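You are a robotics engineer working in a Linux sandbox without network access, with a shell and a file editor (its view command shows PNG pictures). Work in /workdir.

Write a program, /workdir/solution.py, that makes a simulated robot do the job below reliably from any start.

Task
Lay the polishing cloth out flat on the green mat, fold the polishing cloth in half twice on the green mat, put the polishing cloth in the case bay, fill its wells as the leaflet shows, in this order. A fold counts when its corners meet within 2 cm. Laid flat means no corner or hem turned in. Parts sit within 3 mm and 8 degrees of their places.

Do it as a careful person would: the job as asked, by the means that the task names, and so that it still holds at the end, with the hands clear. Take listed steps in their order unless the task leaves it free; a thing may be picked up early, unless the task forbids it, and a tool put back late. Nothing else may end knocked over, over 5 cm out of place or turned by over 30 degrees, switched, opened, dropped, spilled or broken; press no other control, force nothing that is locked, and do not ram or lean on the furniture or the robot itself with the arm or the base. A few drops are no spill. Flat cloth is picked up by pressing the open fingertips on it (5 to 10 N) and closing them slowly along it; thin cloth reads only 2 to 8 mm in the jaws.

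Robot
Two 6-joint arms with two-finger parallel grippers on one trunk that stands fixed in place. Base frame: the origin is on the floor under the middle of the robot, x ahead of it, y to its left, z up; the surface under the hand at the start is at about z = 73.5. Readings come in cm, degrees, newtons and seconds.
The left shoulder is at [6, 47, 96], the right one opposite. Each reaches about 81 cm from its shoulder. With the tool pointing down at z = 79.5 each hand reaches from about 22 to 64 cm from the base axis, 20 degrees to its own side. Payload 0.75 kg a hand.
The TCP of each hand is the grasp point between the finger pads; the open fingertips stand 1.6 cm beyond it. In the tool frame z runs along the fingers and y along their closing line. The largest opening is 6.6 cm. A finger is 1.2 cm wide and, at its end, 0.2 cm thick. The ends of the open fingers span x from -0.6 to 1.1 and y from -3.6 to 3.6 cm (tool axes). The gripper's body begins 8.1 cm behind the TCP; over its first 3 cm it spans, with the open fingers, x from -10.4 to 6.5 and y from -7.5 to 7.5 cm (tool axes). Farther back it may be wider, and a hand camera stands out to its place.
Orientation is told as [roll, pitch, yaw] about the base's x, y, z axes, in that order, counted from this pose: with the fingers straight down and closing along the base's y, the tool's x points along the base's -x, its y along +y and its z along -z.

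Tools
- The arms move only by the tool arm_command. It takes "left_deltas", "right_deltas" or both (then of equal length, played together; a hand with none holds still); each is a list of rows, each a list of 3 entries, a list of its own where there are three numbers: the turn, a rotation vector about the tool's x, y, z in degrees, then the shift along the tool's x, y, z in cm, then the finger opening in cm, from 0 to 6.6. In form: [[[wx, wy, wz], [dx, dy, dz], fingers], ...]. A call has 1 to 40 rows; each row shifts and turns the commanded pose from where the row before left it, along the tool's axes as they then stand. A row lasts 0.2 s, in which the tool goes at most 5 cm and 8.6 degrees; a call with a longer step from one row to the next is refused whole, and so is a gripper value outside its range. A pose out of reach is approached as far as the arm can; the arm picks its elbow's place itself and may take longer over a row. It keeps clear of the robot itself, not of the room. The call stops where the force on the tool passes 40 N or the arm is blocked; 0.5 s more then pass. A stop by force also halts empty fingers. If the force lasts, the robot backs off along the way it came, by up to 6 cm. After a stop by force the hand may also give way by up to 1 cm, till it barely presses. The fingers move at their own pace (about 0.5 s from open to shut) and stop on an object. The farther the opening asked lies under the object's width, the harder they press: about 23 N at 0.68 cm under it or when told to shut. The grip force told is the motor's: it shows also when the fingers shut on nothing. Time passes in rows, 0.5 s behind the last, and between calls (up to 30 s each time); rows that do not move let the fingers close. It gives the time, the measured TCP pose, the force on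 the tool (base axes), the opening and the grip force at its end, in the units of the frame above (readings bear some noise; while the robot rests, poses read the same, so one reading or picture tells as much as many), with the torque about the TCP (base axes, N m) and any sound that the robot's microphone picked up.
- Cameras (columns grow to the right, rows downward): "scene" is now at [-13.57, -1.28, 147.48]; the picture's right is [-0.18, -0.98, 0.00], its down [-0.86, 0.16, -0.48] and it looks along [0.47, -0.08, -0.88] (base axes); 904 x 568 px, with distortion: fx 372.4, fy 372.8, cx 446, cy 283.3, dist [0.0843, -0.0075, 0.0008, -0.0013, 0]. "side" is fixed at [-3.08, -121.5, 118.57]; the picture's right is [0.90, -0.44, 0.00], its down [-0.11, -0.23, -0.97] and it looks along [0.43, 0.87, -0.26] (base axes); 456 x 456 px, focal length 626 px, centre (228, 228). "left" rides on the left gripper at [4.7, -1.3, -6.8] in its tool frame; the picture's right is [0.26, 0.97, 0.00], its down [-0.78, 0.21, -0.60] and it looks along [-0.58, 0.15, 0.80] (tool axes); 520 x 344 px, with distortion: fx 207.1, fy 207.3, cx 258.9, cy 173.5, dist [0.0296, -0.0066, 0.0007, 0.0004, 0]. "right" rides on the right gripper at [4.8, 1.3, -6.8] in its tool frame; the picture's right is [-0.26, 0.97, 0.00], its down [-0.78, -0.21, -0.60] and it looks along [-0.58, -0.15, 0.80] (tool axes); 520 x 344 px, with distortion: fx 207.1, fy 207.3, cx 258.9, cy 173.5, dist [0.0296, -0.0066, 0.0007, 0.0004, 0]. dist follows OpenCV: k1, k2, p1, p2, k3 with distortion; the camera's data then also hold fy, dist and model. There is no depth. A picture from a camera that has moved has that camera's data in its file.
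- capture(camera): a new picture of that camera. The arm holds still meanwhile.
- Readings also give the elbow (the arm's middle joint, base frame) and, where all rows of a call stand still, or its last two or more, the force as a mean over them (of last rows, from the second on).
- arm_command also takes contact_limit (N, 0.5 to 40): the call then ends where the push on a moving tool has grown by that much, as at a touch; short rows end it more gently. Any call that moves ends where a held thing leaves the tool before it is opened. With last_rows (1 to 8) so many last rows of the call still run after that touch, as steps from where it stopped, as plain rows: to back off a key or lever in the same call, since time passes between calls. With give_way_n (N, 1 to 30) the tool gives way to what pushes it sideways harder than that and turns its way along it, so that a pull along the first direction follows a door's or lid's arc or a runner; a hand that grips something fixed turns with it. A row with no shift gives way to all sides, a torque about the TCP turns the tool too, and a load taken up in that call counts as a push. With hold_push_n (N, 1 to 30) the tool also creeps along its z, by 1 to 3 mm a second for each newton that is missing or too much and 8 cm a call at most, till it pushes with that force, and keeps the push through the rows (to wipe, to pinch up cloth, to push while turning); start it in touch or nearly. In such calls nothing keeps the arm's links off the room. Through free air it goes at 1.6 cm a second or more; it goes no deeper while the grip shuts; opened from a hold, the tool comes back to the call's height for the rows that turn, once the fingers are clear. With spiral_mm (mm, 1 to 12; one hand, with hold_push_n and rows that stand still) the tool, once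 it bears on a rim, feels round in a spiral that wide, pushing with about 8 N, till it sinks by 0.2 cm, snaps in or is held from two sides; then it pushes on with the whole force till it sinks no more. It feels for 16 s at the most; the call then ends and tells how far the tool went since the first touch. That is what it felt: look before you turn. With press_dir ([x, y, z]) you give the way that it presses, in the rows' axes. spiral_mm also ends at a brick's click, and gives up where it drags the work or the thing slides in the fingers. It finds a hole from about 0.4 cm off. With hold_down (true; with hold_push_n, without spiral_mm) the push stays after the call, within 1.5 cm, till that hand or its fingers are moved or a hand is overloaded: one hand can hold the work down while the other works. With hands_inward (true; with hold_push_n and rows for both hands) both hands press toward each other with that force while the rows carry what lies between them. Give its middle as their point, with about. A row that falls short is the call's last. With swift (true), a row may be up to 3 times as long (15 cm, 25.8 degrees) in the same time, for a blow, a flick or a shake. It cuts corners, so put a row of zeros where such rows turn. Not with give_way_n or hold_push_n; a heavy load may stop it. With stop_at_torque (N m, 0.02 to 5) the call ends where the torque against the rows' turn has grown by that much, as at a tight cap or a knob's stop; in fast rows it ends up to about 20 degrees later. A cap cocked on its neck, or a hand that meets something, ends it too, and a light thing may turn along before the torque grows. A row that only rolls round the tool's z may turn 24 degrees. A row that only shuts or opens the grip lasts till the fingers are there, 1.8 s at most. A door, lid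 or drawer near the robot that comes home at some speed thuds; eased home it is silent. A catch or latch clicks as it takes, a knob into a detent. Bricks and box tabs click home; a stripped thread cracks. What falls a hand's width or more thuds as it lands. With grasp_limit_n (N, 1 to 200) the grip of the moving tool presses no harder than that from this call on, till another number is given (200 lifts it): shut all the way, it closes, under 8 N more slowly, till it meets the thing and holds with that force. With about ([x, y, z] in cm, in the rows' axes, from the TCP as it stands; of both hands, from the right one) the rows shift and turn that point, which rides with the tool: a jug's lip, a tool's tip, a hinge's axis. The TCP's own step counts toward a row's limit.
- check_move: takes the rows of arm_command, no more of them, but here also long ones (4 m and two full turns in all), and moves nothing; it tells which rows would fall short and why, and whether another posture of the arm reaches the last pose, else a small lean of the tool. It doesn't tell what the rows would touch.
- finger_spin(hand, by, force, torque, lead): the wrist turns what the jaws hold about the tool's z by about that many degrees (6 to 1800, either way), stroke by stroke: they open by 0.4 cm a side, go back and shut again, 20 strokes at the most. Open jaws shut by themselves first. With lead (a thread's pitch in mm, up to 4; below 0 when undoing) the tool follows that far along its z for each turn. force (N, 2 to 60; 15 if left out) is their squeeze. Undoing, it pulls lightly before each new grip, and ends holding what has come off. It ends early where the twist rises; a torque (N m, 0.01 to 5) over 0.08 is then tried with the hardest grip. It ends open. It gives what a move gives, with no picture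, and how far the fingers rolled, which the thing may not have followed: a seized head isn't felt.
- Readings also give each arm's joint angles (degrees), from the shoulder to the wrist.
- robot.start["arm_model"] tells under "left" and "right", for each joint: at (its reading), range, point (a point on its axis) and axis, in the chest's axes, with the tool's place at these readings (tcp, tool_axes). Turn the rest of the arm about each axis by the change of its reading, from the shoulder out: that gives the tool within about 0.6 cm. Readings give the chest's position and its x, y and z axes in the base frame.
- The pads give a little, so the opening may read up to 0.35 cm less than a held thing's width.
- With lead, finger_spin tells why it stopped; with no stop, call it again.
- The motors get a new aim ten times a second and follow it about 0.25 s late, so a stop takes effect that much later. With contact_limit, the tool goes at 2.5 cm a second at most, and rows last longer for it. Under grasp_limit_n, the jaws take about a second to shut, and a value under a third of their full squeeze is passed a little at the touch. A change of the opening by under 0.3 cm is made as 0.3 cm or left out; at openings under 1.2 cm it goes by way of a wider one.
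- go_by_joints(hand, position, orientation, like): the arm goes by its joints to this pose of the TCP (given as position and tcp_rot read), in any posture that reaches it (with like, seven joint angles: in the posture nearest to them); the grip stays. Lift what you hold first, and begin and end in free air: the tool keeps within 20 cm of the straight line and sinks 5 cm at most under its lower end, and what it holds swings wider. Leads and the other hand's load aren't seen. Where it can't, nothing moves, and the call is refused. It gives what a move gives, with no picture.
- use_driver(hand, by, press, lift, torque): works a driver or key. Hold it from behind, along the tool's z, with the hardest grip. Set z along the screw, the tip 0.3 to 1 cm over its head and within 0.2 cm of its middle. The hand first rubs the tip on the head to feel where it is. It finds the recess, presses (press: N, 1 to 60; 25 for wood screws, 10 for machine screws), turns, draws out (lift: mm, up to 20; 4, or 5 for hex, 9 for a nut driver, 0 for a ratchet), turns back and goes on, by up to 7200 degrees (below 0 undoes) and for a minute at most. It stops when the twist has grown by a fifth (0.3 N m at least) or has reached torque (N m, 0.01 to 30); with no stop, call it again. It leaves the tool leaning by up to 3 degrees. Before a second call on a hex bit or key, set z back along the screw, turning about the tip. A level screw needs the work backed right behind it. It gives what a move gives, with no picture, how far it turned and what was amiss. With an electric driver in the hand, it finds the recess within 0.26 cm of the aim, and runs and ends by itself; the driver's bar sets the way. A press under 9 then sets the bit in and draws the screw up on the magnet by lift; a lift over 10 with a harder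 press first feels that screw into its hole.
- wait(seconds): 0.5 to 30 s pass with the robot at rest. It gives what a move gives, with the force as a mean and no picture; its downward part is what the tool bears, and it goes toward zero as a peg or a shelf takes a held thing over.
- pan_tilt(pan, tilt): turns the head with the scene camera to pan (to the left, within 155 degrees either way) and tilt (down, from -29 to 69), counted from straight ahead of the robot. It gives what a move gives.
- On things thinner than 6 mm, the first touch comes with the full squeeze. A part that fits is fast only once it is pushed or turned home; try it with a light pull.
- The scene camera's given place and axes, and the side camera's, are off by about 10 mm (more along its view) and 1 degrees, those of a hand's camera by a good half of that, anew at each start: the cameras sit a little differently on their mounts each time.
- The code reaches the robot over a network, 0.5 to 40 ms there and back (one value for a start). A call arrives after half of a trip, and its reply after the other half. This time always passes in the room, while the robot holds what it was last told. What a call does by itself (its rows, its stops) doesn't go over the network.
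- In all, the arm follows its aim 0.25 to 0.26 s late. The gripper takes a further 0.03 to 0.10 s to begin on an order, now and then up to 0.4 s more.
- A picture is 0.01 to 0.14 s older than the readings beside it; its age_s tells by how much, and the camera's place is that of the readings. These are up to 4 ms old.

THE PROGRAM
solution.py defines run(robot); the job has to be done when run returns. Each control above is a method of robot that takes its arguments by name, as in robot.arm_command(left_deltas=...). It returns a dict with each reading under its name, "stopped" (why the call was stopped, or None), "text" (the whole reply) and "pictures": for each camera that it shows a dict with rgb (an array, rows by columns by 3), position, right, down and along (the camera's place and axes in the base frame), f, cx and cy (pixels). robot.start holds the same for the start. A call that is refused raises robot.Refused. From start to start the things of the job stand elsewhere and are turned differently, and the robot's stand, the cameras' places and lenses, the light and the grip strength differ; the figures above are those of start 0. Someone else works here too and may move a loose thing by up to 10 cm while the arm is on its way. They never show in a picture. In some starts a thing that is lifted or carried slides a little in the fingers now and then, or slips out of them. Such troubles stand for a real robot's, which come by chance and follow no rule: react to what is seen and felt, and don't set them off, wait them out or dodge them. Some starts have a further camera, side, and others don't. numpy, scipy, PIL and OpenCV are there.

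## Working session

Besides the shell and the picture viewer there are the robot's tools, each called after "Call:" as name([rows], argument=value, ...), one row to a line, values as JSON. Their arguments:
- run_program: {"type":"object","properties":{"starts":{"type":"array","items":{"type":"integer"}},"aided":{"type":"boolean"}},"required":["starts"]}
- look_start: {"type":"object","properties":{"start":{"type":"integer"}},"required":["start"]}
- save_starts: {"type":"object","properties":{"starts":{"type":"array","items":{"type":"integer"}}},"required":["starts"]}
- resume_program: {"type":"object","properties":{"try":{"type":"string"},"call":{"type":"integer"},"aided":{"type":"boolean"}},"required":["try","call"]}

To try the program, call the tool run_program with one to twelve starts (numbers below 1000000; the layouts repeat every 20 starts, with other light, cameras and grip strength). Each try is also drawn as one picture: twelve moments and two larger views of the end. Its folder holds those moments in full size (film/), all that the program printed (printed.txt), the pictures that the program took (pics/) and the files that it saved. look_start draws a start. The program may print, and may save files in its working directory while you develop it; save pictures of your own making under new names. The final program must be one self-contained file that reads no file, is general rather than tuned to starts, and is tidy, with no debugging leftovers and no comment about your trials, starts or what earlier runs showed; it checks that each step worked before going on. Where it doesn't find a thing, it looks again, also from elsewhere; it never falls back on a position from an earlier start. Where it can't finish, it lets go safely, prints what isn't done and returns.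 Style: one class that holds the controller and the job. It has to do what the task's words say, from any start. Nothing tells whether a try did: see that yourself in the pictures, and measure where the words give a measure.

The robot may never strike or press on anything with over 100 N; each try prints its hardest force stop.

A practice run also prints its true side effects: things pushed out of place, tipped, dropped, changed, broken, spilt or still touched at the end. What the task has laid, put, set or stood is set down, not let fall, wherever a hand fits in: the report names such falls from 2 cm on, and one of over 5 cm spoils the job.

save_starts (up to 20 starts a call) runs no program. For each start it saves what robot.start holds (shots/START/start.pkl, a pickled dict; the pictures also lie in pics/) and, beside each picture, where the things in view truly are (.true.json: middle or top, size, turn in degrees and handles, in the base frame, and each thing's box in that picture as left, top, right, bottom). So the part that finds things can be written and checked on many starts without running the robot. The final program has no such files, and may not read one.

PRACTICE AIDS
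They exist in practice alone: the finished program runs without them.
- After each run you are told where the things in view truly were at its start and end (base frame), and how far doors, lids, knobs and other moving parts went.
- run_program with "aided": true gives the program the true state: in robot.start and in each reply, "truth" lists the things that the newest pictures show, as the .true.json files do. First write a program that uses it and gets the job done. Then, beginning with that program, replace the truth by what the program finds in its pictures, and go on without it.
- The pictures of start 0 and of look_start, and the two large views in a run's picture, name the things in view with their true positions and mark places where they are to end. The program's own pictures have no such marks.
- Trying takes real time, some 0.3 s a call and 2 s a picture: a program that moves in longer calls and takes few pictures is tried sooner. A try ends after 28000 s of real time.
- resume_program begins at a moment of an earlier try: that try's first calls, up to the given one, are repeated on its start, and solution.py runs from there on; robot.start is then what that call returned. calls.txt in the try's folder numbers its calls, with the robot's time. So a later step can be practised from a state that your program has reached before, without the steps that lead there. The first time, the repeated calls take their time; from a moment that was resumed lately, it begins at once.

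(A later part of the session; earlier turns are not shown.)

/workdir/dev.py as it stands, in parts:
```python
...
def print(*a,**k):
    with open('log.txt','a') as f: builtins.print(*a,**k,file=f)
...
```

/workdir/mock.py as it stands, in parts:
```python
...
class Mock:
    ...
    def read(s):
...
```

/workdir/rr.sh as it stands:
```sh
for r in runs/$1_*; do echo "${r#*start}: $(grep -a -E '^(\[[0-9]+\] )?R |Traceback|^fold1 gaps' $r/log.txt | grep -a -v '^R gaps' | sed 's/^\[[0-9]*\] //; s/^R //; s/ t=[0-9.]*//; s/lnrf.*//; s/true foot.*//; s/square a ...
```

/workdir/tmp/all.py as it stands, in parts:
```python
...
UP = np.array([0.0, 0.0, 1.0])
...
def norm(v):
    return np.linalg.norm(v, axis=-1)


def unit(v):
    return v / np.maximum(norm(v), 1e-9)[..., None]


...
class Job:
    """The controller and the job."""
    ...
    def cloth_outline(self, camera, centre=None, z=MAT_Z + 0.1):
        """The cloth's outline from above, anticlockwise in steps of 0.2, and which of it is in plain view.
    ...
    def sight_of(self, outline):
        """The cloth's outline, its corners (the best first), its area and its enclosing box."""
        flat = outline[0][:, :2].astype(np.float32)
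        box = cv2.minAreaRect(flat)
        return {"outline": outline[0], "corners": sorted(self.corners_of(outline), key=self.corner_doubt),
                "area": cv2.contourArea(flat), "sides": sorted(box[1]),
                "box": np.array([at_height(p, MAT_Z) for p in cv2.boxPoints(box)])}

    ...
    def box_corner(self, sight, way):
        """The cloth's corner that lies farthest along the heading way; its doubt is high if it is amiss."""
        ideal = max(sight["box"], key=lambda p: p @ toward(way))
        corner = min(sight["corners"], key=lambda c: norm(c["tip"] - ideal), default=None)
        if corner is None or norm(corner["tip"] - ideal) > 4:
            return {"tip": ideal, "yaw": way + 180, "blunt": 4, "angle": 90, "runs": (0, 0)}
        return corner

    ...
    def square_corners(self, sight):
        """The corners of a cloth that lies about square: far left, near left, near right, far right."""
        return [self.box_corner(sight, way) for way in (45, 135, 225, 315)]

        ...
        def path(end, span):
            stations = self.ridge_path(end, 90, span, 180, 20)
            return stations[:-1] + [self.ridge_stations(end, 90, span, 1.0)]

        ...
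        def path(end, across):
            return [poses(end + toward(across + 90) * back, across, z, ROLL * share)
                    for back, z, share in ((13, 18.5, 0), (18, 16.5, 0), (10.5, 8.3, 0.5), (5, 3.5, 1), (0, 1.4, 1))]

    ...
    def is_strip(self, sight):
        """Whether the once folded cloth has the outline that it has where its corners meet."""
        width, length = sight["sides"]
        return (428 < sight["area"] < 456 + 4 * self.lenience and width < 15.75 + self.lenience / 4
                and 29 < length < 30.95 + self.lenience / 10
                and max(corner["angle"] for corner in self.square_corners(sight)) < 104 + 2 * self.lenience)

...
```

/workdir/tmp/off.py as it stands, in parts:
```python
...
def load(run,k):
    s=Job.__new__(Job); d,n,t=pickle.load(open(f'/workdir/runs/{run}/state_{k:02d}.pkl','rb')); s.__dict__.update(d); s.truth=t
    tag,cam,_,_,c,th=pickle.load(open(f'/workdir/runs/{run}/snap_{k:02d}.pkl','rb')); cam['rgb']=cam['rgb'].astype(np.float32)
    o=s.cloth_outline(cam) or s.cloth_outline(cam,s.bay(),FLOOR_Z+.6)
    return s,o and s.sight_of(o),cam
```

View /workdir/tmp/m.png

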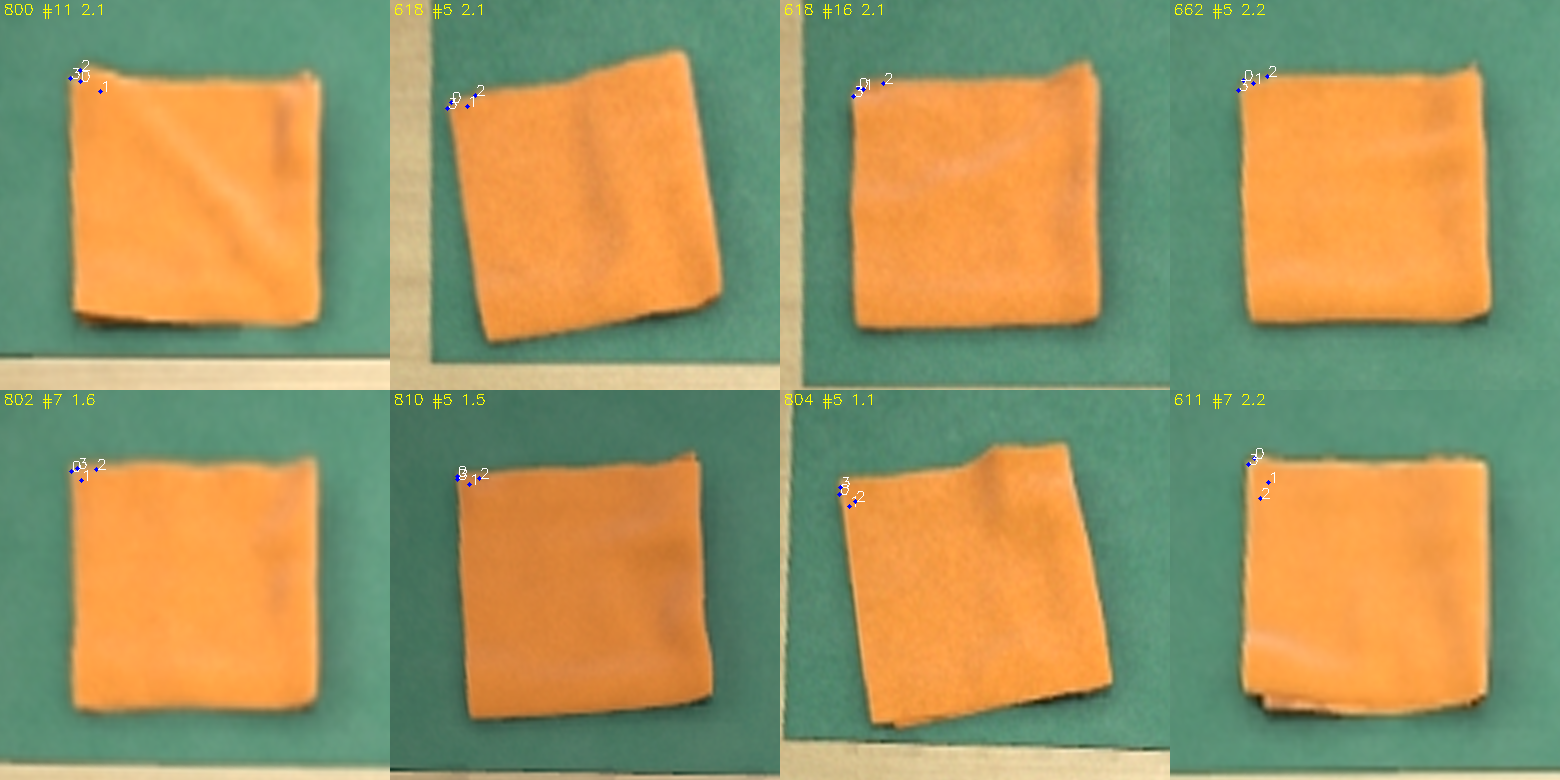

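```bash
cd /workdir && cat > tmp/ds3.py <<'E'
import sys; sys.path.insert(0,'/workdir')
from dev import *
import builtins
for f in sorted(glob.glob('runs/12[01]_start*/log.txt')):
    t=open(f,errors='ignore').read()
    for n,k in re.findall(r'R (fold_once|lay_strip_anew) True.*#(\d+)',t):
        tag,cam,mat,ax,c,tt=pickle.load(open(f.replace('log.txt','snap_%02d.pkl'%int(k)),'rb')); cam['rgb']=cam['rgb'].astype(np.float32)
        j=Job.__new__(Job); j.mat,j.mat_axes=mat,ax; j.lenience=0; s=j.sight_of(j.cloth_outline(cam))
        c=c[np.argsort(c[:,1])]; g=norm(c[0]-c[1]),norm(c[2]-c[3])
        hem,fold=((j.box_corner(s,w)['tip']+j.box_corner(s,-w)['tip'])/2 for w in (45,135))
        along=unit(j.box_corner(s,45)['tip']-j.box_corner(s,-45)['tip']); inn=np.cross(UP,along)
        u,v=(s['outline']-hem)@along,(s['outline']-hem)@inn
        def mid(a,b):
            m=(v>a)&(v<b); return (np.median(u[m&(u>8)])+np.median(u[m&(u<-8)]))/2,np.median(u[m&(u>8)])-np.median(u[m&(u<-8)])
        w=[np.ptp(v[abs(u-x)<1]) for x in (-10,-5,0,5,10)]
        builtins.print(f[5:17],k,n[:4],'g %.1f %.1f a%.0f'%(*g,s['area']),np.round(s['sides'],1),np.round([x['angle'] for x in j.square_corners(s)]),'ok' if j.is_strip(s) else '  ','foldmid %.1f'%((fold-hem)@along),'side %.1f/%.1f %.1f/%.1f'%(*mid(1,4),*mid(9,12)),'w',np.round(w,1))
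E
python3 tmp/ds3.py
```

```text
120_start800 4 fold g 1.1 3.3 a452 [15.6 31.1] [117.  91.  91.  94.]    foldmid 0.1 side 0.5/29.6 0.4/30.7 w [14.9 14.9 14.9 14.9 15.3]
120_start800 10 fold g 1.2 1.0 a447 [15.1 30.7] [84. 88. 92. 90.] ok foldmid -0.1 side -0.1/30.5 -0.2/30.3 w [14.6 14.7 15.  15.  15. ]
120_start801 6 fold g 0.3 0.4 a450 [15.3 30.3] [87. 93. 90. 97.] ok foldmid -0.5 side -0.1/30.1 -0.4/30.2 w [15.  15.  15.1 15.2 15.1]
120_start802 6 fold g 0.9 0.4 a450 [15.4 30.1] [84. 88. 89. 92.] ok foldmid -0.4 side -0.1/30.0 -0.3/30.0 w [14.9 15.  15.1 15.2 15.3]
120_start803 4 fold g 1.1 0.8 a431 [14.9 30.2] [85. 90. 87. 88.] ok foldmid -0.3 side -0.0/29.9 -0.3/29.4 w [14.7 14.8 14.8 14.5 14.5]
120_start803 8 fold g 0.7 0.3 a443 [15.4 30.1] [82. 88. 88. 91.] ok foldmid -0.3 side -0.1/29.9 -0.2/30.0 w [14.6 14.8 14.8 14.9 14.9]
120_start804 4 fold g 1.0 0.7 a438 [15.1 30.1] [89. 94. 88. 83.] ok foldmid -0.2 side 0.1/29.6 -0.1/29.8 w [14.8 14.9 14.8 14.9 15. ]
120_start805 10 fold g 0.7 0.7 a443 [15.2 30.1] [78. 90. 92. 91.] ok foldmid -0.5 side -0.1/30.1 -0.4/30.0 w [14.8 14.8 14.8 14.9 14.9]
120_start806 5 fold g 0.9 0.3 a444 [15.2 30.2] [87. 87. 90. 93.] ok foldmid -0.3 side -0.1/29.8 -0.3/30.1 w [14.9 14.8 14.8 14.9 15.1]
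120_start807 4 fold g 0.3 0.7 a445 [15.2 30.4] [82. 87. 93. 88.] ok foldmid -0.4 side -0.2/29.9 -0.4/30.1 w [14.8 15.  14.8 14.9 14.8]
120_start807 8 fold g 0.2 3.6 a433 [15.2 30.2] [ 90. 111. 104.  95.]    foldmid -0.5 side -0.1/29.9 -0.3/30.1 w [14.6 14.6 14.6 14.4 15.2]
120_start808 6 fold g 0.8 0.3 a441 [15.1 30.2] [89. 89. 86. 87.] ok foldmid -0.0 side 0.1/29.6 0.0/29.9 w [14.9 14.9 14.8 14.9 15. ]
120_start808 10 fold g 1.6 2.4 a431 [14.7 30.7] [ 88. 119.  93. 103.]    foldmid -0.6 side -0.3/30.5 -0.3/30.4 w [14.5 14.3 14.4 14.5 14.6]
120_start809 4 fold g 0.7 0.4 a442 [15.1 30.3] [87. 92. 90. 91.] ok foldmid -0.5 side -0.1/29.8 -0.5/30.2 w [14.6 14.8 14.8 14.9 15.1]
120_start809 8 fold g 1.4 3.0 a415 [14.4 30.8] [110. 103.  93. 100.]    foldmid -0.2 side -0.1/30.6 0.0/29.5 w [14.3 14.3 14.2 13.5 13.8]
120_start810 4 fold g 0.7 0.4 a441 [15.1 30.3] [95. 91. 85. 90.] ok foldmid -0.1 side 0.0/29.8 -0.1/30.1 w [14.7 14.7 14.8 15.  15. ]
120_start811 7 fold g 0.7 0.9 a440 [15.2 30.5] [84. 94. 87. 88.] ok foldmid -0.5 side -0.3/30.1 -0.4/30.1 w [14.3 14.6 14.8 15.  15.1]
121_start812 4 fold g 0.7 0.2 a441 [15.3 30. ] [88. 92. 92. 89.] ok foldmid -0.0 side -0.1/29.8 -0.0/29.8 w [14.8 14.8 14.9 15.  15.1]
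121_start812 6 lay_ g 0.9 1.3 a427 [15.2 30. ] [ 94.  96.  94. 101.]    foldmid -0.4 side -0.0/29.9 -0.1/29.4 w [14.7 14.8 14.8 14.7 14.6]
121_start812 7 lay_ g 1.0 1.1 a402 [14.8 29.6] [92. 83. 78. 95.]    foldmid -0.2 side 0.0/29.2 0.1/28.0 w [14.1 14.6 14.7 14.7 14.3]
121_start813 5 fold g 2.8 22.1 a381 [20.6 27.5] [85. 90. 90. 90.]    foldmid 0.7 side 1.5/23.0 1.0/25.3 w [14.7 13.6 15.6 19.9 16.9]
121_start813 14 fold g 3.0 4.6 a446 [15.6 30.9] [ 91. 109. 103. 118.]    foldmid -0.8 side -0.8/30.3 -1.0/30.3 w [14.8 14.8 14.8 15.3 15.5]
121_start814 7 fold g 0.9 0.5 a444 [15.1 30.3] [83. 89. 90. 93.] ok foldmid -0.3 side -0.1/30.2 -0.3/30.1 w [14.8 14.8 14.7 14.8 14.9]
121_start814 9 lay_ g 0.8 0.9 a423 [15. 30.] [92. 81. 95. 94.]    foldmid 0.4 side -0.0/29.9 -0.1/28.9 w [14.5 14.9 14.9 14.6 14.3]
121_start814 10 lay_ g 1.7 0.9 a416 [14.9 30.1] [ 87.  79.  92. 106.]    foldmid -0.2 side -0.3/29.9 -0.6/28.8 w [14.3 14.6 14.8 14.7 13.9]
121_start815 7 fold g 0.3 0.2 a440 [15.  30.1] [85. 92. 89. 86.] ok foldmid -0.2 side -0.1/29.9 -0.1/30.0 w [14.7 14.8 14.8 14.8 15. ]
121_start815 9 lay_ g 0.8 1.5 a421 [15.2 29.8] [96. 84. 92. 82.]    foldmid -0.5 side -0.3/29.6 -0.6/28.9 w [14.4 14.5 14.7 14.7 14.6]
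121_start815 10 lay_ g 0.2 1.5 a400 [14.7 29.7] [96. 86. 83. 87.]    foldmid -0.4 side 0.0/29.6 -0.3/28.6 w [12.7 13.9 14.5 14.7 14.7]
121_start816 4 fold g 0.8 2.1 a448 [15.  31.2] [129.  94.  91.  94.]    foldmid 0.3 side 0.7/30.7 0.3/30.6 w [14.9 14.6 14.9 14.8 15. ]
121_start816 5 lay_ g 3.1 3.3 a443 [15.4 31.6] [131.  86.  87. 119.]    foldmid 0.2 side 0.3/29.8 0.0/30.0 w [14.7 15.  14.9 14.7 14.8]
121_start816 6 lay_ g 3.4 3.7 a439 [15.3 31.6] [125. 103.  97. 110.]    foldmid -0.1 side 0.3/29.3 0.3/29.8 w [14.6 14.7 14.9 14.8 15.2]
121_start816 9 fold g 1.2 0.9 a452 [15.2 30.6] [90. 93. 96. 91.] ok foldmid 0.1 side -0.0/30.5 0.1/30.4 w [15.  14.9 14.9 15.  15.1]
121_start816 11 lay_ g 1.2 0.7 a426 [15.3 29.8] [97. 94. 79. 96.]    foldmid 0.3 side -0.0/29.6 0.4/29.2 w [14.8 14.9 15.1 14.9 14.3]
121_start816 12 lay_ g 1.8 0.7 a417 [15.1 29.9] [97. 71. 86. 98.]    foldmid 1.1 side -0.2/29.6 0.6/29.5 w [14.9 15.  14.9 14.5 13.5]
121_start818 5 fold g 0.9 0.4 a447 [15.3 30.2] [90. 81. 91. 92.] ok foldmid -0.1 side 0.0/29.6 -0.2/30.1 w [15.3 15.  15.  14.9 14.8]
121_start818 7 lay_ g 1.2 1.7 a426 [15.2 29.8] [101.  87.  96. 100.]    foldmid -0.2 side 0.1/29.5 -0.3/29.2 w [14.5 14.8 14.9 14.8 14.8]
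121_start818 8 lay_ g 1.8 2.6 a426 [16.  29.8] [112.  82.  65. 101.]    foldmid -1.0 side 0.3/29.1 -0.1/28.3 w [14.  15.4 15.9 15.8 15.1]
121_start818 11 fold g 1.8 2.2 a409 [14.3 30.9] [ 91. 114.  90. 115.]    foldmid -0.9 side -0.6/30.7 -0.5/30.1 w [14.1 13.9 13.5 13.2 13.6]
121_start818 12 lay_ g 1.0 1.9 a393 [14.2 29.4] [101.  70.  85.  87.]    foldmid 0.8 side 0.1/29.2 0.7/28.7 w [14.  14.1 14.2 14.  13.6]
121_start818 13 lay_ g 1.0 1.5 a388 [14.4 29.5] [95. 65. 81. 87.]    foldmid 0.6 side 0.2/29.3 0.5/28.1 w [13.7 14.1 14.2 14.  13.5]
121_start819 4 fold g 1.0 0.2 a444 [15.2 30.1] [82. 90. 87. 81.] ok foldmid -0.2 side 0.0/29.8 -0.1/30.0 w [14.8 14.9 14.9 14.9 14.9]
121_start819 6 lay_ g 0.8 2.7 a428 [15.2 30.1] [104.  92.  87.  98.]    foldmid -0.2 side 0.2/29.7 0.0/29.4 w [14.3 14.8 14.9 14.9 14.7]
121_start819 7 lay_ g 1.0 2.4 a422 [15.2 29.9] [105.  97.  93.  97.]    foldmid -0.4 side 0.3/29.5 0.1/29.2 w [14.1 14.8 15.1 15.1 14.6]
121_start819 9 fold g 0.9 0.4 a427 [15.  30.6] [ 92.  87. 101.  93.]    foldmid -0.1 side -0.0/30.1 -0.1/30.0 w [13.9 14.  14.2 14.7 15. ]
121_start819 10 lay_ g 0.4 0.7 a420 [15.  30.3] [ 94.  87. 104.  90.]    foldmid 0.4 side -0.0/30.0 0.2/29.6 w [14.7 14.7 14.7 14.4 13.9]
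121_start819 11 lay_ g 1.5 0.7 a394 [14.8 29.5] [99. 80. 98. 91.]    foldmid 1.4 side 0.1/29.2 -0.4/26.4 w [14.7 14.7 14.4 13.7 12.7]
121_start820 4 fold g 0.7 0.3 a446 [15.1 30.2] [91. 92. 91. 89.] ok foldmid -0.1 side 0.1/29.8 -0.1/30.1 w [14.9 15.  15.  15.  15. ]
121_start820 6 lay_ g 0.8 2.3 a434 [15.5 30. ] [106.  93.  97. 100.]    foldmid -0.2 side 0.2/29.8 0.1/29.4 w [14.4 14.7 15.2 15.4 15. ]
121_start820 7 lay_ g 1.2 2.5 a416 [15.2 30. ] [111.  93.  59.  96.]    foldmid -0.4 side 0.4/29.4 0.2/28.8 w [13.9 14.6 15.2 15.  14.8]
121_start820 10 fold g 1.9 3.6 a420 [14.8 30.9] [ 89.  95.  90. 116.]    foldmid -0.4 side -0.5/30.6 -0.2/30.2 w [14.6 14.3 14.  13.8 13.3]
121_start820 11 lay_ g 1.6 1.1 a416 [14.4 30.5] [92. 99. 86. 99.]    foldmid 0.2 side -0.1/30.3 0.1/29.6 w [14.3 14.3 14.4 14.2 13.6]
121_start820 12 lay_ g 0.6 1.1 a409 [14.9 29.9] [92. 95. 95. 91.]    foldmid -0.0 side 0.1/29.7 0.1/28.6 w [14.8 14.7 14.8 14.4 13.1]
121_start821 8 fold g 1.1 0.6 a443 [15.1 30.5] [87. 86. 90. 84.] ok foldmid -0.1 side -0.1/30.4 -0.2/30.1 w [14.6 14.8 14.9 14.9 14.7]
121_start821 10 lay_ g 0.8 1.6 a427 [15.3 29.6] [93. 74. 90. 98.]    foldmid 0.0 side -0.0/29.4 -0.4/28.7 w [14.7 15.  15.  14.8 14.7]
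121_start821 11 lay_ g 1.3 0.6 a409 [15.  29.7] [96. 82. 80. 98.]    foldmid 0.3 side -0.0/29.5 0.3/28.4 w [14.2 14.6 14.8 14.6 13.9]
121_start827 7 fold g 0.7 0.3 a447 [15.4 30.5] [93. 94. 88. 91.] ok foldmid -0.2 side 0.2/30.3 0.0/30.3 w [14.6 14.9 14.9 15.  15.1]
121_start827 9 lay_ g 0.7 1.0 a427 [15.1 30.1] [102. 101.  82.  96.]    foldmid -0.0 side 0.2/29.9 0.1/29.3 w [14.7 14.7 14.8 14.6 14.4]
```

```bash
cd /workdir && grep -n "def take_strip" -A56 src_108/50_fold.py | tail -22; cat > tmp/mine2.py <<'E'
import glob,re
for f in sorted(glob.glob('runs/10[1-9]_start*/log.txt')):
    L=open(f,errors='ignore').read().split('\n')
    for i,l in enumerate(L):
        if not re.search(r'hem \[(.*?)\] fold \[(.*?)\] width',l): continue
        P=[];sp=''
        for l2 in L[i+1:i+60]:
            if re.search(r'\] pinch t=',l2): P.append(' '.join(h+o for h,o in re.findall(r'\| (\w) at .*? op (\S+)',l2)))
            if 'SNAP' in l2:
                import numpy as np
                try: c=np.array(eval(re.search(r'(\[\[.*\]\])',l2).group(1))); sp='SP %.1f'%np.linalg.norm(c[:,None]-c[None],axis=-1).max()
                except Exception: pass
                break
        print(f[5:17],' > '.join(P),sp)
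E
python3 tmp/mine2.py | awk '{ if ($0 ~ />/) print; else n++ } END {print n" single"}'; python3 tmp/mine2.py | grep -v '>' | awk '{print $2,$3,$5}' | sort -k2,2 | tr '\n' '|'
```

```text
178-        fold = self.edge_near(self.look(near), fold, across)
179-        if fold is None:
180-            return None
181-        spots = self.strip_spots(hem, fold, far)[1] or spots
182-        self.trace("hem %s fold %s width %.2f" % (hem - self.mat, fold - self.mat, (hem - fold) @ across), [])
183-        if not self.pinch(spots, 13, 0.2) and self.lenience:
184-            again = {h: spot for h, spot in spots.items() if not self.holds(h)}
185-            self.play(self.route([{h: (point + UP * 4, axes, 4.3) for h, (point, axes) in again.items()}] * 3, 3))
186-            for h, (point, axes) in again.items():
187-                edge = self.edge_near(self.look(h), hem if h == far else fold, across)
188-                if edge is not None:
189-                    again[h] = (at_height(edge + across * (-0.25 if h == far else 0.75), point[2]), axes)
190-            if not self.pinch(again, 15, 0.2):
191-                return None
192-        both_layers = self.reading[near + "_opening"] > 0.215
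193-        return heading(across) if self.holds_all() and (both_layers or self.lenience) else None
194-
195-    def fold_again(self, sight):
196-        """Hang the once folded cloth up by its middle and lay it down with the new fold toward the case."""
197-        taken = self.take_strip(sight)
198-        if taken is None:
199-            return False
104_start547 r0.0 l0.21 > r0.0 SP 28.4
104_start550 l0.0 r0.18 > l0.18 SP 14.3
105_start564 l0.22 r0.0 > r0.0 SP 25.7
105_start568 l0.2 r0.0 > r0.0 SP 26.8
105_start572 l0.19 r0.0 > r0.0 SP 25.9
105_start573 l0.18 r0.0 > r0.0 SP 27.0
105_start576 l0.17 r0.0 > r0.0 SP 26.1
105_start578 l0.2 r0.0 > r0.0 SP 26.6
106_start582 l0.2 r0.0 > r0.23 SP 3.1
106_start584 l0.0 r0.18 > l0.0 SP 29.2
106_start590 l0.17 r0.0 > r0.2 SP 1.2
106_start592 l0.0 r0.3 > l0.33 SP 3.5
60 single
r0.2 l0.2 5.3|r0.23 l0.3 1.4|r0.76 l0.3 3.8|l0.24 r0.0 26.5|l0.35 r0.0 27.1|l0.82 r0.17 3.8|l0.16 r0.18 3.3|l0.18 r0.18 17.7|l0.26 r0.18 2.4|l0.28 r0.18 25.8|l0.15 r0.19 26.3|l0.19 r0.19 27.4|l0.22 r0.19 5.1|l0.27 r0.19 1.2|l0.0 r0.2 28.7|l0.0 r0.2 29.1|l0.15 r0.2 3.3|l0.22 r0.21 26.2|l0.23 r0.21 3.0|l0.24 r0.21 2.3|l0.01 r0.22 28.7|l0.05 r0.22 28.5|l0.11 r0.22 26.8|l0.15 r0.22 0.9|l0.16 r0.22 1.5|l0.26 r0.22 1.9|l0.7 r0.22 2.1|l0.17 r0.23 |l0.17 r0.23 1.5|l0.19 r0.23 26.4|l0.2 r0.23 1.5|l0.23 r0.23 1.0|l0.23 r0.23 2.2|l0.26 r0.23 4.6|l0.16 r0.24 1.7|l0.18 r0.24 2.2|l0.15 r0.25 1.7|l0.16 r0.25 1.4|l0.25 r0.25 1.4|l0.27 r0.25 1.4|l0.15 r0.26 27.2|l0.16 r0.26 2.1|l0.16 r0.26 2.3|l0.19 r0.26 26.0|l0.22 r0.26 1.5|l0.26 r0.26 1.4|l0.19 r0.27 1.7|l0.0 r0.29 28.8|l0.17 r0.29 1.6|l0.18 r0.29 26.0|l0.18 r0.29 26.5|l0.21 r0.29 1.8|l0.29 r0.29 2.4|l0.2 r0.3 1.3|l0.59 r0.3 1.3|l0.2 r0.31 4.5|l0.24 r0.35 0.8|l0.17 r0.36 2.6|l0.16 r0.37 3.2|l0.23 r0.38 1.2|
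```

```bash
cd /workdir && cat > tmp/mine3.py <<'E'
import glob,re,numpy as np
for f in sorted(glob.glob('runs/1[0-2][0-9]_start*/log.txt')):
    if int(f[5:8]) in range(110,119): continue
    t=open(f,errors='ignore').read(); S={int(k):np.array(eval(c)) for k,c in re.findall(r'SNAP (\d+) \S+ t=\S+ (\[\[.*\]\])',t)}
    out=[];first=None
    for k in re.findall(r'R fold_once True.*#(\d+)',t):
        k=int(k)
        if k not in S or k-1 not in S: continue
        c=S[k-1]; face=np.sign(np.cross(c[1]-c[0],c[2]-c[1])[2]); d=abs((c[1]-c[0])[0])>15
        first=first or (face,d); e=S[k][np.argsort(S[k][:,1])]
        out.append('%s%s %.1f/%.1f'%('same' if face==first[0] else 'FLIP','' if d==first[1] else '-rot',np.linalg.norm(e[0]-e[1]),np.linalg.norm(e[2]-e[3])))
    if len(out)>1: print(f[5:17],' | '.join(out))
E
python3 tmp/mine3.py
```

```text
107_start603 same 0.4/0.5 | FLIP 0.8/3.5
107_start609 same 0.9/0.9 | FLIP 2.0/1.7 | same 0.7/0.7
107_start613 same 1.1/0.3 | FLIP 1.2/1.2
107_start614 same 0.8/0.4 | FLIP 8.7/4.4
107_start617 same 0.9/0.2 | FLIP 0.2/6.4 | FLIP 0.2/5.9
107_start618 same 0.7/0.4 | same 0.9/0.4
109_start660 same 0.7/0.4 | FLIP 1.3/7.0
109_start662 same 0.9/0.9 | FLIP-rot 0.7/1.1
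109_start663 same 0.9/0.5 | same 1.1/1.1
109_start664 same 0.7/0.4 | FLIP 2.2/1.7 | same 0.8/0.5
109_start666 same 0.7/0.4 | FLIP 0.9/0.7
109_start670 same 0.6/0.7 | FLIP 0.8/0.5
120_start800 same 1.1/3.3 | same-rot 1.2/1.0
120_start803 same 1.1/0.8 | FLIP-rot 0.7/0.3
120_start807 same 0.3/0.7 | FLIP 0.2/3.6
120_start808 same 0.8/0.3 | FLIP 1.6/2.4
120_start809 same 0.7/0.4 | FLIP 1.4/3.0
121_start813 same 2.8/22.1 | same-rot 3.0/4.6
121_start816 same 0.8/2.1 | FLIP 1.2/0.9
121_start818 same 0.9/0.4 | FLIP 1.8/2.2
121_start819 same 1.0/0.2 | FLIP 0.9/0.4
121_start820 same 0.7/0.3 | FLIP 1.9/3.6
```

```bash
cd /workdir && for f in runs/1{07,09,20,21}_start*/log.txt; do awk -v f=${f:5:12} '/R unfold-strip/{p=1; print "== " f; next} p&&/pinch t=|hang |R A|R B/{ s=$0; gsub(/lag \[[^]]*\]|F \[[^]]*\]|gf [0-9.]*|t=[0-9.]*/,"",s); print "   " substr(s,1,150) } /R [AB]/{p=0}' $f; done | awk '/^==/{printf "\n%s", $0; next} /pinch/{n=split($0,a," op "); printf " p"; for(i=2;i<=n;i++){split(a[i],b," "); printf " %s", b[1]}; printf ";"; next} /hang/{printf " hang %s", $3; next} {printf " %s", $0}'; echo; ./rr.sh 120 900 | grep -a -o "unfold-strip|[^F]*F" | cut -c1-200
```

```text
== 107_start603 p 0.05 0.14; hang 30.0    R A@477/30.0
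== 107_start603 p 0.22 0.16; hang 42.8    R A@612/42.8
== 107_start607 p 0.16 0.16; hang 29.2    R A@630/29.2
== 107_start609 p 0.14 0.12; hang 29.6    R A@301/29.6
== 107_start609 p 0.13 0.14; hang 29.6    R A@454/29.6
== 107_start613 p 0.14 0.24; hang 29.8    R A@282/29.8
== 107_start613 p 0.1 0.27; hang 31.0    R A-fail@462/31.0
== 107_start614 p 0.14 0.1; hang 28.9    R A@433/28.9
== 107_start614    R A-fail@574/-
== 107_start617 p 0.11 0.11; hang 29.1    R A@276/29.1
== 107_start617 p 0.15 0.11; hang 43.0    R A@409/43.0
== 107_start617    R A-fail@722/-
== 109_start660 p 0.15 0.15; hang 29.2    R A@278/29.2
== 109_start660    R A-fail@338/-
== 109_start661 p 0.14 0.14; hang 29.9    R A@388/29.9
== 109_start662 p 0.12 0.19; hang 28.9    R A@702/28.9
== 109_start663 p 0.06 0.04; hang 29.3    R A-fail@303/29.3
== 109_start663 p 0.15 0.15; hang 28.7    R A@621/28.7
== 109_start664 p 0.11 0.14; hang 29.5    R A@284/29.5
== 109_start664 p 0.18 0.14; hang 29.3    R A@454/29.3
== 109_start666 p 0.06 0.1; hang 29.6    R A@580/29.6
== 109_start669 p 0.17 0.2; hang 27.5    R A@259/27.5
== 109_start670 p 0.12 0.07; hang 29.3    R A@280/29.3
== 109_start670    R A-fail@391/-
== 120_start801 p 0.1 0.1;    R A-fail@337/-
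== 120_start803 p 0.14 0.19; hang 33.1    R A-fail@199/33.1
== 120_start805    R A-fail@445/-
== 120_start807 p 0.16 0.08; hang 29.0    R A@266/29.0
== 120_start807    R A-fail@354/-
== 120_start808 p 0.11 0.08; hang 29.5    R A@315/29.5
== 120_start808 p 0.23 0.13; hang 30.4    R A@446/30.4
== 120_start809 p 0.13 0.13; hang 27.5    R A@293/27.5
== 120_start809    R A-fail@380/-
== 120_start811 p 0.09 0.09; hang 30.0    R A@368/30.0
== 121_start812 p 0.17 0.14; hang 29.2    R A@327/29.2
== 121_start814 p 0.1 0.19; hang 29.8    R A@428/29.8
== 121_start815 p 0.11 0.0; p 0.0; p 0.18; hang 26.9    R A@459/26.9
== 121_start816 p 0.15 0.15; hang 29.1    R A@300/29.1
== 121_start816 p 0.17 0.17; hang 29.6    R A@564/29.6
== 121_start818 p 0.15 0.18; hang 29.2    R A@356/29.2
== 121_start818 p 0.07 0.15; hang 29.7    R A@551/29.7
== 121_start819 p 0.13 0.11; hang 29.8    R A@341/29.8
== 121_start819 p 0.07 0.12; hang 29.7    R A@514/29.7
== 121_start820 p 0.12 0.1; hang 29.7    R A@342/29.7
== 121_start820 p 0.1 0.12; hang 30.0    R A@549/30.0
== 121_start821 p 0.14 0.22; hang 29.9    R A@480/29.9
== 121_start827 p 0.15 0.09; hang 29.4    R A@430/29.4
unfold-strip|A-fail@199/33.1|A@263/30.0|pull|flat@296 a872 |F
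unfold-strip|A@266/29.0|pull|flat@296 a874 |F
unfold-strip|A@315/29.5|pull|flat@342 a879 |F
unfold-strip|A@293/27.5|pull|flat@324 a874 |F
```

```bash
cd /workdir && cat tmp/off.py; grep -a -A8 "unfold-strip" runs/120_start807/log.txt | tail -9 | cut -c1-250;  grep -a -A8 "unfold-strip" runs/120_start809/log.txt | tail -9 | cut -c1-250; grep -a -A7 "unfold-strip" runs/120_start805/log.txt | tail -8 | cut -c1-250; grep -a -A10 "unfold-strip" runs/120_start801/log.txt | cut -c1-250; sed -n 1,94p src/10_arms.py
```

```text
import sys; sys.path.insert(0,'/workdir')
import os; os.chdir('/workdir/tmp/mock')
from dev import *
from builtins import print
def load(run,k):
    s=Job.__new__(Job); d,n,t=pickle.load(open(f'/workdir/runs/{run}/state_{k:02d}.pkl','rb')); s.__dict__.update(d); s.truth=t
    tag,cam,_,_,c,th=pickle.load(open(f'/workdir/runs/{run}/snap_{k:02d}.pkl','rb')); cam['rgb']=cam['rgb'].astype(np.float32)
    o=s.cloth_outline(cam) or s.cloth_outline(cam,s.bay(),FLOOR_Z+.6)
    return s,o and s.sight_of(o),cam
R unfold-strip
[272] miss [array([-0.09,  0.05]), array([-0.01, -0.07])] t=342.4
[276] slid 3.8,15/3.8,18 3.8,17/3.7,17 1.9,10/1.4,13 1.5,9  t=346.6 | l at [-7.4  9.2  0.2] lag [-3.5 -1.4 -1.5] yaw -44 lean 5 F [14.1, -3.1, 8.4] op 0.0 gf 25.5 | r at [ -7.1 -10.9   0.2] lag [-3.1  1.1 -1.8] yaw 35 lean 3 F [13.3, 2.6, 11.2] op 0.
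R A-fail@354/-
[282] SNAP 9 see t=358.1 [[-4.9, 10.5, 0.1], [-5.4, -13.9, 0.2], [-3.0, -15.8, 0.2], [-8.8, 11.9, 0.2]] top 77.1 open 0.47
    area 410 sides 16.3 29.4 over -0.8 | [ -2.7 -15.8] y138 a90 b0.3 r5,15 d0.3 | [-16.5 -16.1] y49 a100 b0.3 r14,8 d0.6 | [-1.3  8.1] y-152 a91 b0.3 r4,7 d1.0 | [-17.2  13.2] y-49 a98 b0.4 r5,6 d1.2
[282] flat? area 410 hems [28.9 15.7 29.3 13.8] angles [ 90.  98. 100.  90.] blunt [4.  0.4 0.3 0.3] over -0.8 t=358.1
[282] hem (np.float64(3.2), np.float64(-1.0)) t=358.1
[295] miss [array([-0.26, -0.01]), array([-0.16, -0.12])] t=370.6
R unfold-strip
[297] miss [array([-0.02,  0.07]), array([ 0.13, -0.03])] t=368.9
[302] slid 3.8,14/3.7,11 3.7,12/2.9,9 1.1,5/0.3,8 0.3,8 0.2,4  t=373.4 | l at [-6.  12.6  0.2] lag [-1.7 -0.5 -0.8] yaw -33 lean 1 F [10.9, -4.0, 4.4] op 0.0 gf 22.5 | r at [-3.6 -7.4  0.3] lag [-2.   0.3 -1.4] yaw 53 lean 10 F [13.8, 9.7, 5.4] op 0.
R A-fail@380/-
[308] SNAP 9 see t=386.6 [[-4.3, 14.6, 1.3], [-2.4, -9.6, 0.9], [-0.3, -12.7, 0.5], [-6.4, 12.8, 0.3]] top 77.2 open 0.44
    area 398 sides 15.4 30.0 over -1.3 | [  0.  -12.8] y133 a88 b0.3 r8,15 d0.0 | [-13.  -12.7] y49 a96 b0.2 r15,19 d0.3 | [-13.3  16.1] y-37 a105 b0.2 r32,6 d0.7 | [-6.2 17. ] y-116 a133 b0.1 r5,1 d3.4
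[308] flat? area 398 hems [30.1 14.5 28.8 13.1] angles [ 90. 105.  96.  88.] blunt [4.  0.2 0.2 0.3] over -1.3 t=386.6
[308] hem (np.float64(3.3), np.float64(1.0)) t=386.6
[323] miss [array([-0.02, -0.05]), array([-0.05, -0.32])] t=400.2
R unfold-strip
[350] miss [array([-0.12,  0.06]), array([-0.15, -0.24])] t=437.7
[355] slid 3.8,14/3.7,13 3.4,10/3.4,8 1.0,9/1.8,8 0.2,9/0.8,7 0.2,8  t=442.4 | l at [-8.2  5.   0.3] lag [-2.2 -0.9 -1.6] yaw -27 lean 3 F [12.0, -0.8, 9.0] op 0.0 gf 20.1 | r at [ -9.1 -13.5   0.4] lag [-2.9  0.8 -1.8] yaw 16 lean 23 F [11.7, 4.6, 6
R A-fail@445/-
[359] SNAP 12 see t=450.7 [[-3.8, 9.9, 0.4], [-4.3, -18.6, 0.3], [-7.1, -15.5, 1.4], [-7.2, 7.0, 0.2]] top 77.0 open 0.48
    area 407 sides 15.5 28.4 over 0.2 | [-3.1 10. ] y-133 a86 b0.4 r17,30 d0.3 | [ -4.2 -18.4] y132 a95 b0.3 r29,15 d0.3 | [-18.6   9.3] y-38 a88 b0.5 r14,16 d0.5 | [-18.8 -17.7] y43 a90 b0.5 r16,30 d0.5
[359] flat? area 407 hems [28.4 15.5 27.  14.6] angles [86. 88. 90. 95.] blunt [0.4 0.5 0.5 0.3] over 0.2 t=450.7
[359] hem (np.float64(5.3), np.float64(1.0)) t=450.7
R unfold-strip
[249] miss [array([0.02, 0.06]), array([-0.32, -0.18])] t=309.3
[253] slid 3.7,18/3.9,13 3.7,14/3.7,13 1.2,11/1.3,10 0.8,8  t=313.3 | l at [-7.   6.4  0.2] lag [-2.5 -0.7 -1.2] yaw -29 lean 2 F [11.9, -1.0, 10.1] op 0.0 gf 23.0 | r at [ -8.4 -10.6   0.3] lag [-3.7  0.6 -2.3] yaw 55 lean 24 F [11.5, 6.9, 8.0] op 0
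[267] miss [array([-0.02,  0.2 ]), array([-0.18,  0.01])] t=328.2
[267] down off [array([ 0.02, -0.2 , -0.01]), array([ 0.18, -0.01,  0.04])] t=328.2 | l at [-2.9 10.4 -0. ] lag [-0.4  0.4 -1.1] yaw 43 lean 1 F [-2.3, -0.2, 12.8] op 4.62 gf 1.3 | r at [ -4.3 -14.4   0. ] lag [-0.7 -0.  -2. ] yaw 104 lean 27 F [-14.
  [268] STOP stopped in row 2 (left hand): the force on the tool passed its limit at 40 N (the readings are from after the stop); the commanded pose is now the measured one
[274] pinch t=334.4 | l at [-3.5 10.9  1.6] lag [ 0.6 -0.4  1. ] yaw 43 lean 1 F [-1.1, -0.2, -5.9] op 0.1 gf 29.2 | r at [ -4.4 -14.8   1.4] lag [-0.   0.4  1.2] yaw 103 lean 25 F [10.4, 8.7, -6.0] op 0.1 gf 29.4
  [275] STOP stopped in row 5 (right hand): the held thing left the tool; the commanded pose is now the measured one
R A-fail@337/-
[279] dragged t=354.2 | l at [-12.4 -11.4   0.2] lag [-0.6 -0.6  0.1] yaw -117 lean 1 F [-7.4, 12.1, 2.1] op 0.07 gf 29.5
[284] SNAP 8 see t=363.8 [[-13.2, -11.8, 0.9], [5.5, 10.3, 0.2], [-4.2, 18.5, 0.5], [-6.6, 14.7, 1.7]] top 77.4 open 0.41
    # ------------------------------------------------------------------ arms

    def read_tcp(self, hand):
        angles = self.reading[hand + "_tcp_rot"]
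        axes = Rotation.from_euler("xyz", angles, degrees=True).as_matrix() @ TOOL_DOWN
        return np.array(self.reading[hand + "_position"], float), axes

    def arm_plane(self, hand, point, axes):
        """The turn into the arm's upright plane, and a key for how near two postures are."""
        wrist = point - HAND * axes[:, 2]
        return turn(UP * heading(wrist - self.shoulder[hand])), np.r_[point, wrist]

    def arm_error(self, hand, point, axes):
        """Shift and turn from a read pose to the true one, smoothed over all sightings but the last."""
        if not self.arm_errors[hand]:
            return np.zeros(3), np.eye(3)
        plane, key = self.arm_plane(hand, point, axes)
        keys, errors = (np.array(column) for column in zip(*self.arm_errors[hand][-40:]))

        def likeness(a):
            return 4 + np.exp(-(norm(a - keys) / 45) ** 2) + 0.05 * np.exp(-(norm(a - keys) / 20) ** 2)

        noise = np.diag([0.1] * (len(keys) - 1) + [0.001])
        error = likeness(key) @ np.linalg.solve(likeness(keys[:, None]) + noise, errors)
        return plane @ error[:3], turn(plane @ error[3:])

    def note_arm_error(self, hand, read, true):
        plane, key = self.arm_plane(hand, *read)
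        error = np.r_[plane.T @ (true[0] - read[0]), plane.T @ rotvec(true[1] @ read[1].T)]
        self.arm_errors[hand].append((key, error))

    def true_pose(self, hand, point, axes):
        shift, rotation = self.arm_error(hand, point, axes)
        return point + shift, rotation @ axes

    def tcp_for(self, hand, point, axes):
        read = point, axes
        for _ in range(3):
            shift, rotation = self.arm_error(hand, *read)
            read = point - shift, rotation.T @ axes
        return read[0] - read[1] @ TIP, read[1]

    def pose(self, hand):
        """Where the fingertips are."""
        point, axes = self.read_tcp(hand)
        return self.true_pose(hand, point + axes @ TIP, axes)

    def aim(self, hand):
        """Where the fingertips are told to be."""
        point, axes = self.command[hand]
        return self.true_pose(hand, point + axes @ TIP, axes)

    def reaches(self, hand, point, axes, margin=2.4):
        """Whether the arm gets there, margin within its limits and with the gripper's body over the table."""
        if max(point[2], MAT_Z) + (BODY_CORNERS @ axes[2]).min() < MAT_Z + 0.3:
            return False
        shift, rotation = self.arm_error(hand, point, axes)
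        point, axes = point - shift, rotation.T @ axes
        wrist = point - axes @ TIP - HAND * axes[:, 2] - self.shoulder[hand]
        span, out = norm(wrist), norm(wrist[:2])
        if not 16 < span < UPPER_ARM + FOREARM - margin or (point[0] < TRUNK_X and point[2] < TABLE_Z + 9):
            return False
        rise = np.arctan2(out, wrist[2]) - np.arccos((UPPER_ARM ** 2 + span ** 2 - FOREARM ** 2)
                                                     / (2 * UPPER_ARM * span))
        elbow = UPPER_ARM * (toward(heading(wrist)) * np.sin(rise) + UP * np.cos(rise))
        forearm = unit(wrist - elbow)
        bent_down = np.cross(forearm, axes[:, 2]) @ toward(heading(wrist) + 90)
        return np.degrees(rise) < 81.3 - margin and bent_down > 0.3 and forearm @ axes[:, 2] > -0.5

    @staticmethod
    def gripper_boxes(opening):
        fingers = np.array([[[-half, opening / 2, top], [half, opening / 2 + thick, top + 1.65]]
                            for half, thick, top in ((1.1, 0.9, -1.65), (1.6, 1.6, -3.3), (2.1, 2.3, -4.95), (2.6, 3, -6.6))])
        return np.concatenate([BODY, fingers])

    def off_gripper(self, points, pose, opening):
        """How far each of the points is from a gripper in this pose."""
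        boxes, local = self.gripper_boxes(opening), (points - pose[0]) @ pose[1]
        local[:, 1] = np.abs(local[:, 1])
        return norm(np.maximum(np.maximum(boxes[:, :1] - local, local - boxes[:, 1:]), 0)).min(0)

    def clearance(self, point, axes, opening=OPEN, ignore=()):
        """How far the gripper stays from the parts and, unless it works on one of them (ignore), the case."""
        balls = [np.r_[foot + axis * z, radius] for name, (foot, axis) in self.places.items() if name not in ignore
                 for low, high, radius, _ in PARTS[name]["bands"] for z in np.linspace(low + radius / 3, high - radius / 3, 3)]
        if self.case is not None and not ignore:
            rim = [(x, y) for x in np.arange(-9, 9.1, 1.2) for y in (-13, -10.5, -8, -5.6, 14)]
            rim += [(x, y) for x in (-9.8, 9.8) for y in np.arange(-5, 13, 1.2)]
            balls += [np.r_[self.in_case(x, y, CASE_Z - 0.8), 1] for x, y in rim]
        if not balls:
            return np.inf
        balls = np.array(balls)
        return (self.off_gripper(balls[:, :3], (point, axes), opening) - balls[:, 3]).min()
```

```bash
cd /workdir && for b in 107 109 120 121; do ./rr.sh $b 700 | grep -a . | sed 's/|flat@\([0-9]*\).*/|FLAT \1/' | sed 's/|F1.*//' | awk -F: '{printf "L%d %s\n", $1%20, $0}' | sed 's/\(FLAT [0-9]*\).*/\1/' | cut -c1-330; done | sort -t L -k2 -n | head -60
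```

```text
L0 600: draw|A@99/27.8|spread|FLAT 139
L0 660: draw|A@95/29.3|pull|FLAT 128
L0 800: draw|A@100/28.5|spread|FLAT 130
L0 820: draw|A@97/28.4|spread|FLAT 129
L1 601: draw|A@99/28.3|spread|pull|pull|pull|B@258/29.0|B@306/28.6|B@350/25.4|A@398/29.1|pull|pull|pull|A@470/25.0|pull|pull|pull|draw|A@583/33.9|pull|pull|pull|A-fail@617/-|pull|pull|pull|A-fail@644/-|pull|pull|pull|draw|A-fail@728/-|timeout|
L1 661: draw|A@99/28.2|spread|pull|pull|pull|back|FLAT 239
L1 801: draw|A@104/27.9|spread|pull|pull|FLAT 198
L1 821: draw|A@99/27.8|spread|pull|pull|pull|back|FLAT 249
L2 662: draw|A@95/29.0|spread|FLAT 130
L2 802: draw|A@92/28.6|spread|pull|pull|FLAT 179
L3 603: draw|A@101/36.6|B@148/28.4|A-fail@185/31.1|A@264/39.7|B@313/29.7|pull|FLAT 340
L3 663: draw|A@99/38.2|B@148/29.7|pull|FLAT 176
L3 803: draw|A@92/28.9|pull|FLAT 121
L4 664: draw|A@103/29.4|pull|FLAT 134
L4 804: draw|A@94/28.2|spread|FLAT 126
L5 605: draw|A-fail@100/32.5|draw|A@240/30.5|pull|pull|FLAT 303
L5 665: draw|A-fail@80/25.7|draw|A@194/26.3|spread|pull|pull|B@333/26.9|pull|B@413/29.3|pull|A-fail@450/-|B@500/29.7|pull|draw|A@618(b)/33.2|draw|timeout|
L5 805: draw|A@114/32.4|pull|pull|pull|B@247/29.2|pull|pull|back|FLAT 336
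L5 825: draw|draw|A@172/32.6|spread|pull|pull|B@283/28.5|pull|B@359/29.0|pull|draw|B@471/28.8|timeout|
L6 606: draw|A@95/29.1|spread|FLAT 126
L6 666: draw|A@91/29.1|spread|pull|FLAT 145
L6 806: draw|A@90/29.3|pull|pull|FLAT 154
L7 607: draw|A-fail@91/-|A-fail@159/-|A-fail@214/-|A@274(b)/38.8|B@336/28.6|pull|pull|pull|A@438/39.2|B@501/27.9|pull|FLAT 530
L7 667: draw|A@91/28.2|spread|FLAT 123
L7 807: draw|A@95/27.2|spread|FLAT 127
L7 827: draw|A@97/26.4|spread|pull|B@198/28.6|pull|FLAT 226
L8 668: draw|A@90/29.0|pull|pull|pull|pull|B@284/29.1|pull|FLAT 310
L8 808: draw|A@92/28.7|spread|pull|pull|FLAT 172
L9 609: draw|A@97/30.0|pull|pull|FLAT 159
L9 669: draw|A@93/29.6|spread|pull|FLAT 155
L9 809: draw|A@96/28.3|spread|FLAT 130
L10 670: draw|A@100/28.6|spread|FLAT 132
L10 810: draw|A@99/28.4|spread|FLAT 133
L11 611: draw|A@94/27.5|spread|pull|pull|FLAT 192
L11 671: draw|A@95/26.9|spread|pull|pull|FLAT 188
L11 811: draw|A@96/28.3|spread|pull|pull|pull|FLAT 223
L12 812: draw|A@96/28.5|spread|FLAT 127
L13 613: draw|A@97/28.4|spread|pull|pull|FLAT 186
L13 813: draw|A@97/28.7|spread|pull|FLAT 157
L14 614: draw|A@104/43.0|draw|A@207/36.5|B@260/28.4|pull|FLAT 292
L14 814: draw|A@109/28.9|pull|pull|back|pull|FLAT 223
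L15 815: draw|A@99/27.7|spread|pull|pull|pull|FLAT 212
L16 816: draw|A@96/29.1|spread|FLAT 126
L17 617: draw|A@92/28.7|pull|FLAT 124
L17 817: draw|draw|A@135(b)/35.0|B@180/25.3|A@236/40.4|A@281/29.0|draw|A@369/40.1|B@420/28.4|A@462/25.2|A@518(b)/24.0|timeout|
L18 618: draw|A@89/28.3|spread|FLAT 125
L18 818: draw|A@94/28.0|spread|pull|FLAT 152
L19 819: draw|A@92/28.5|spread|FLAT 125
```

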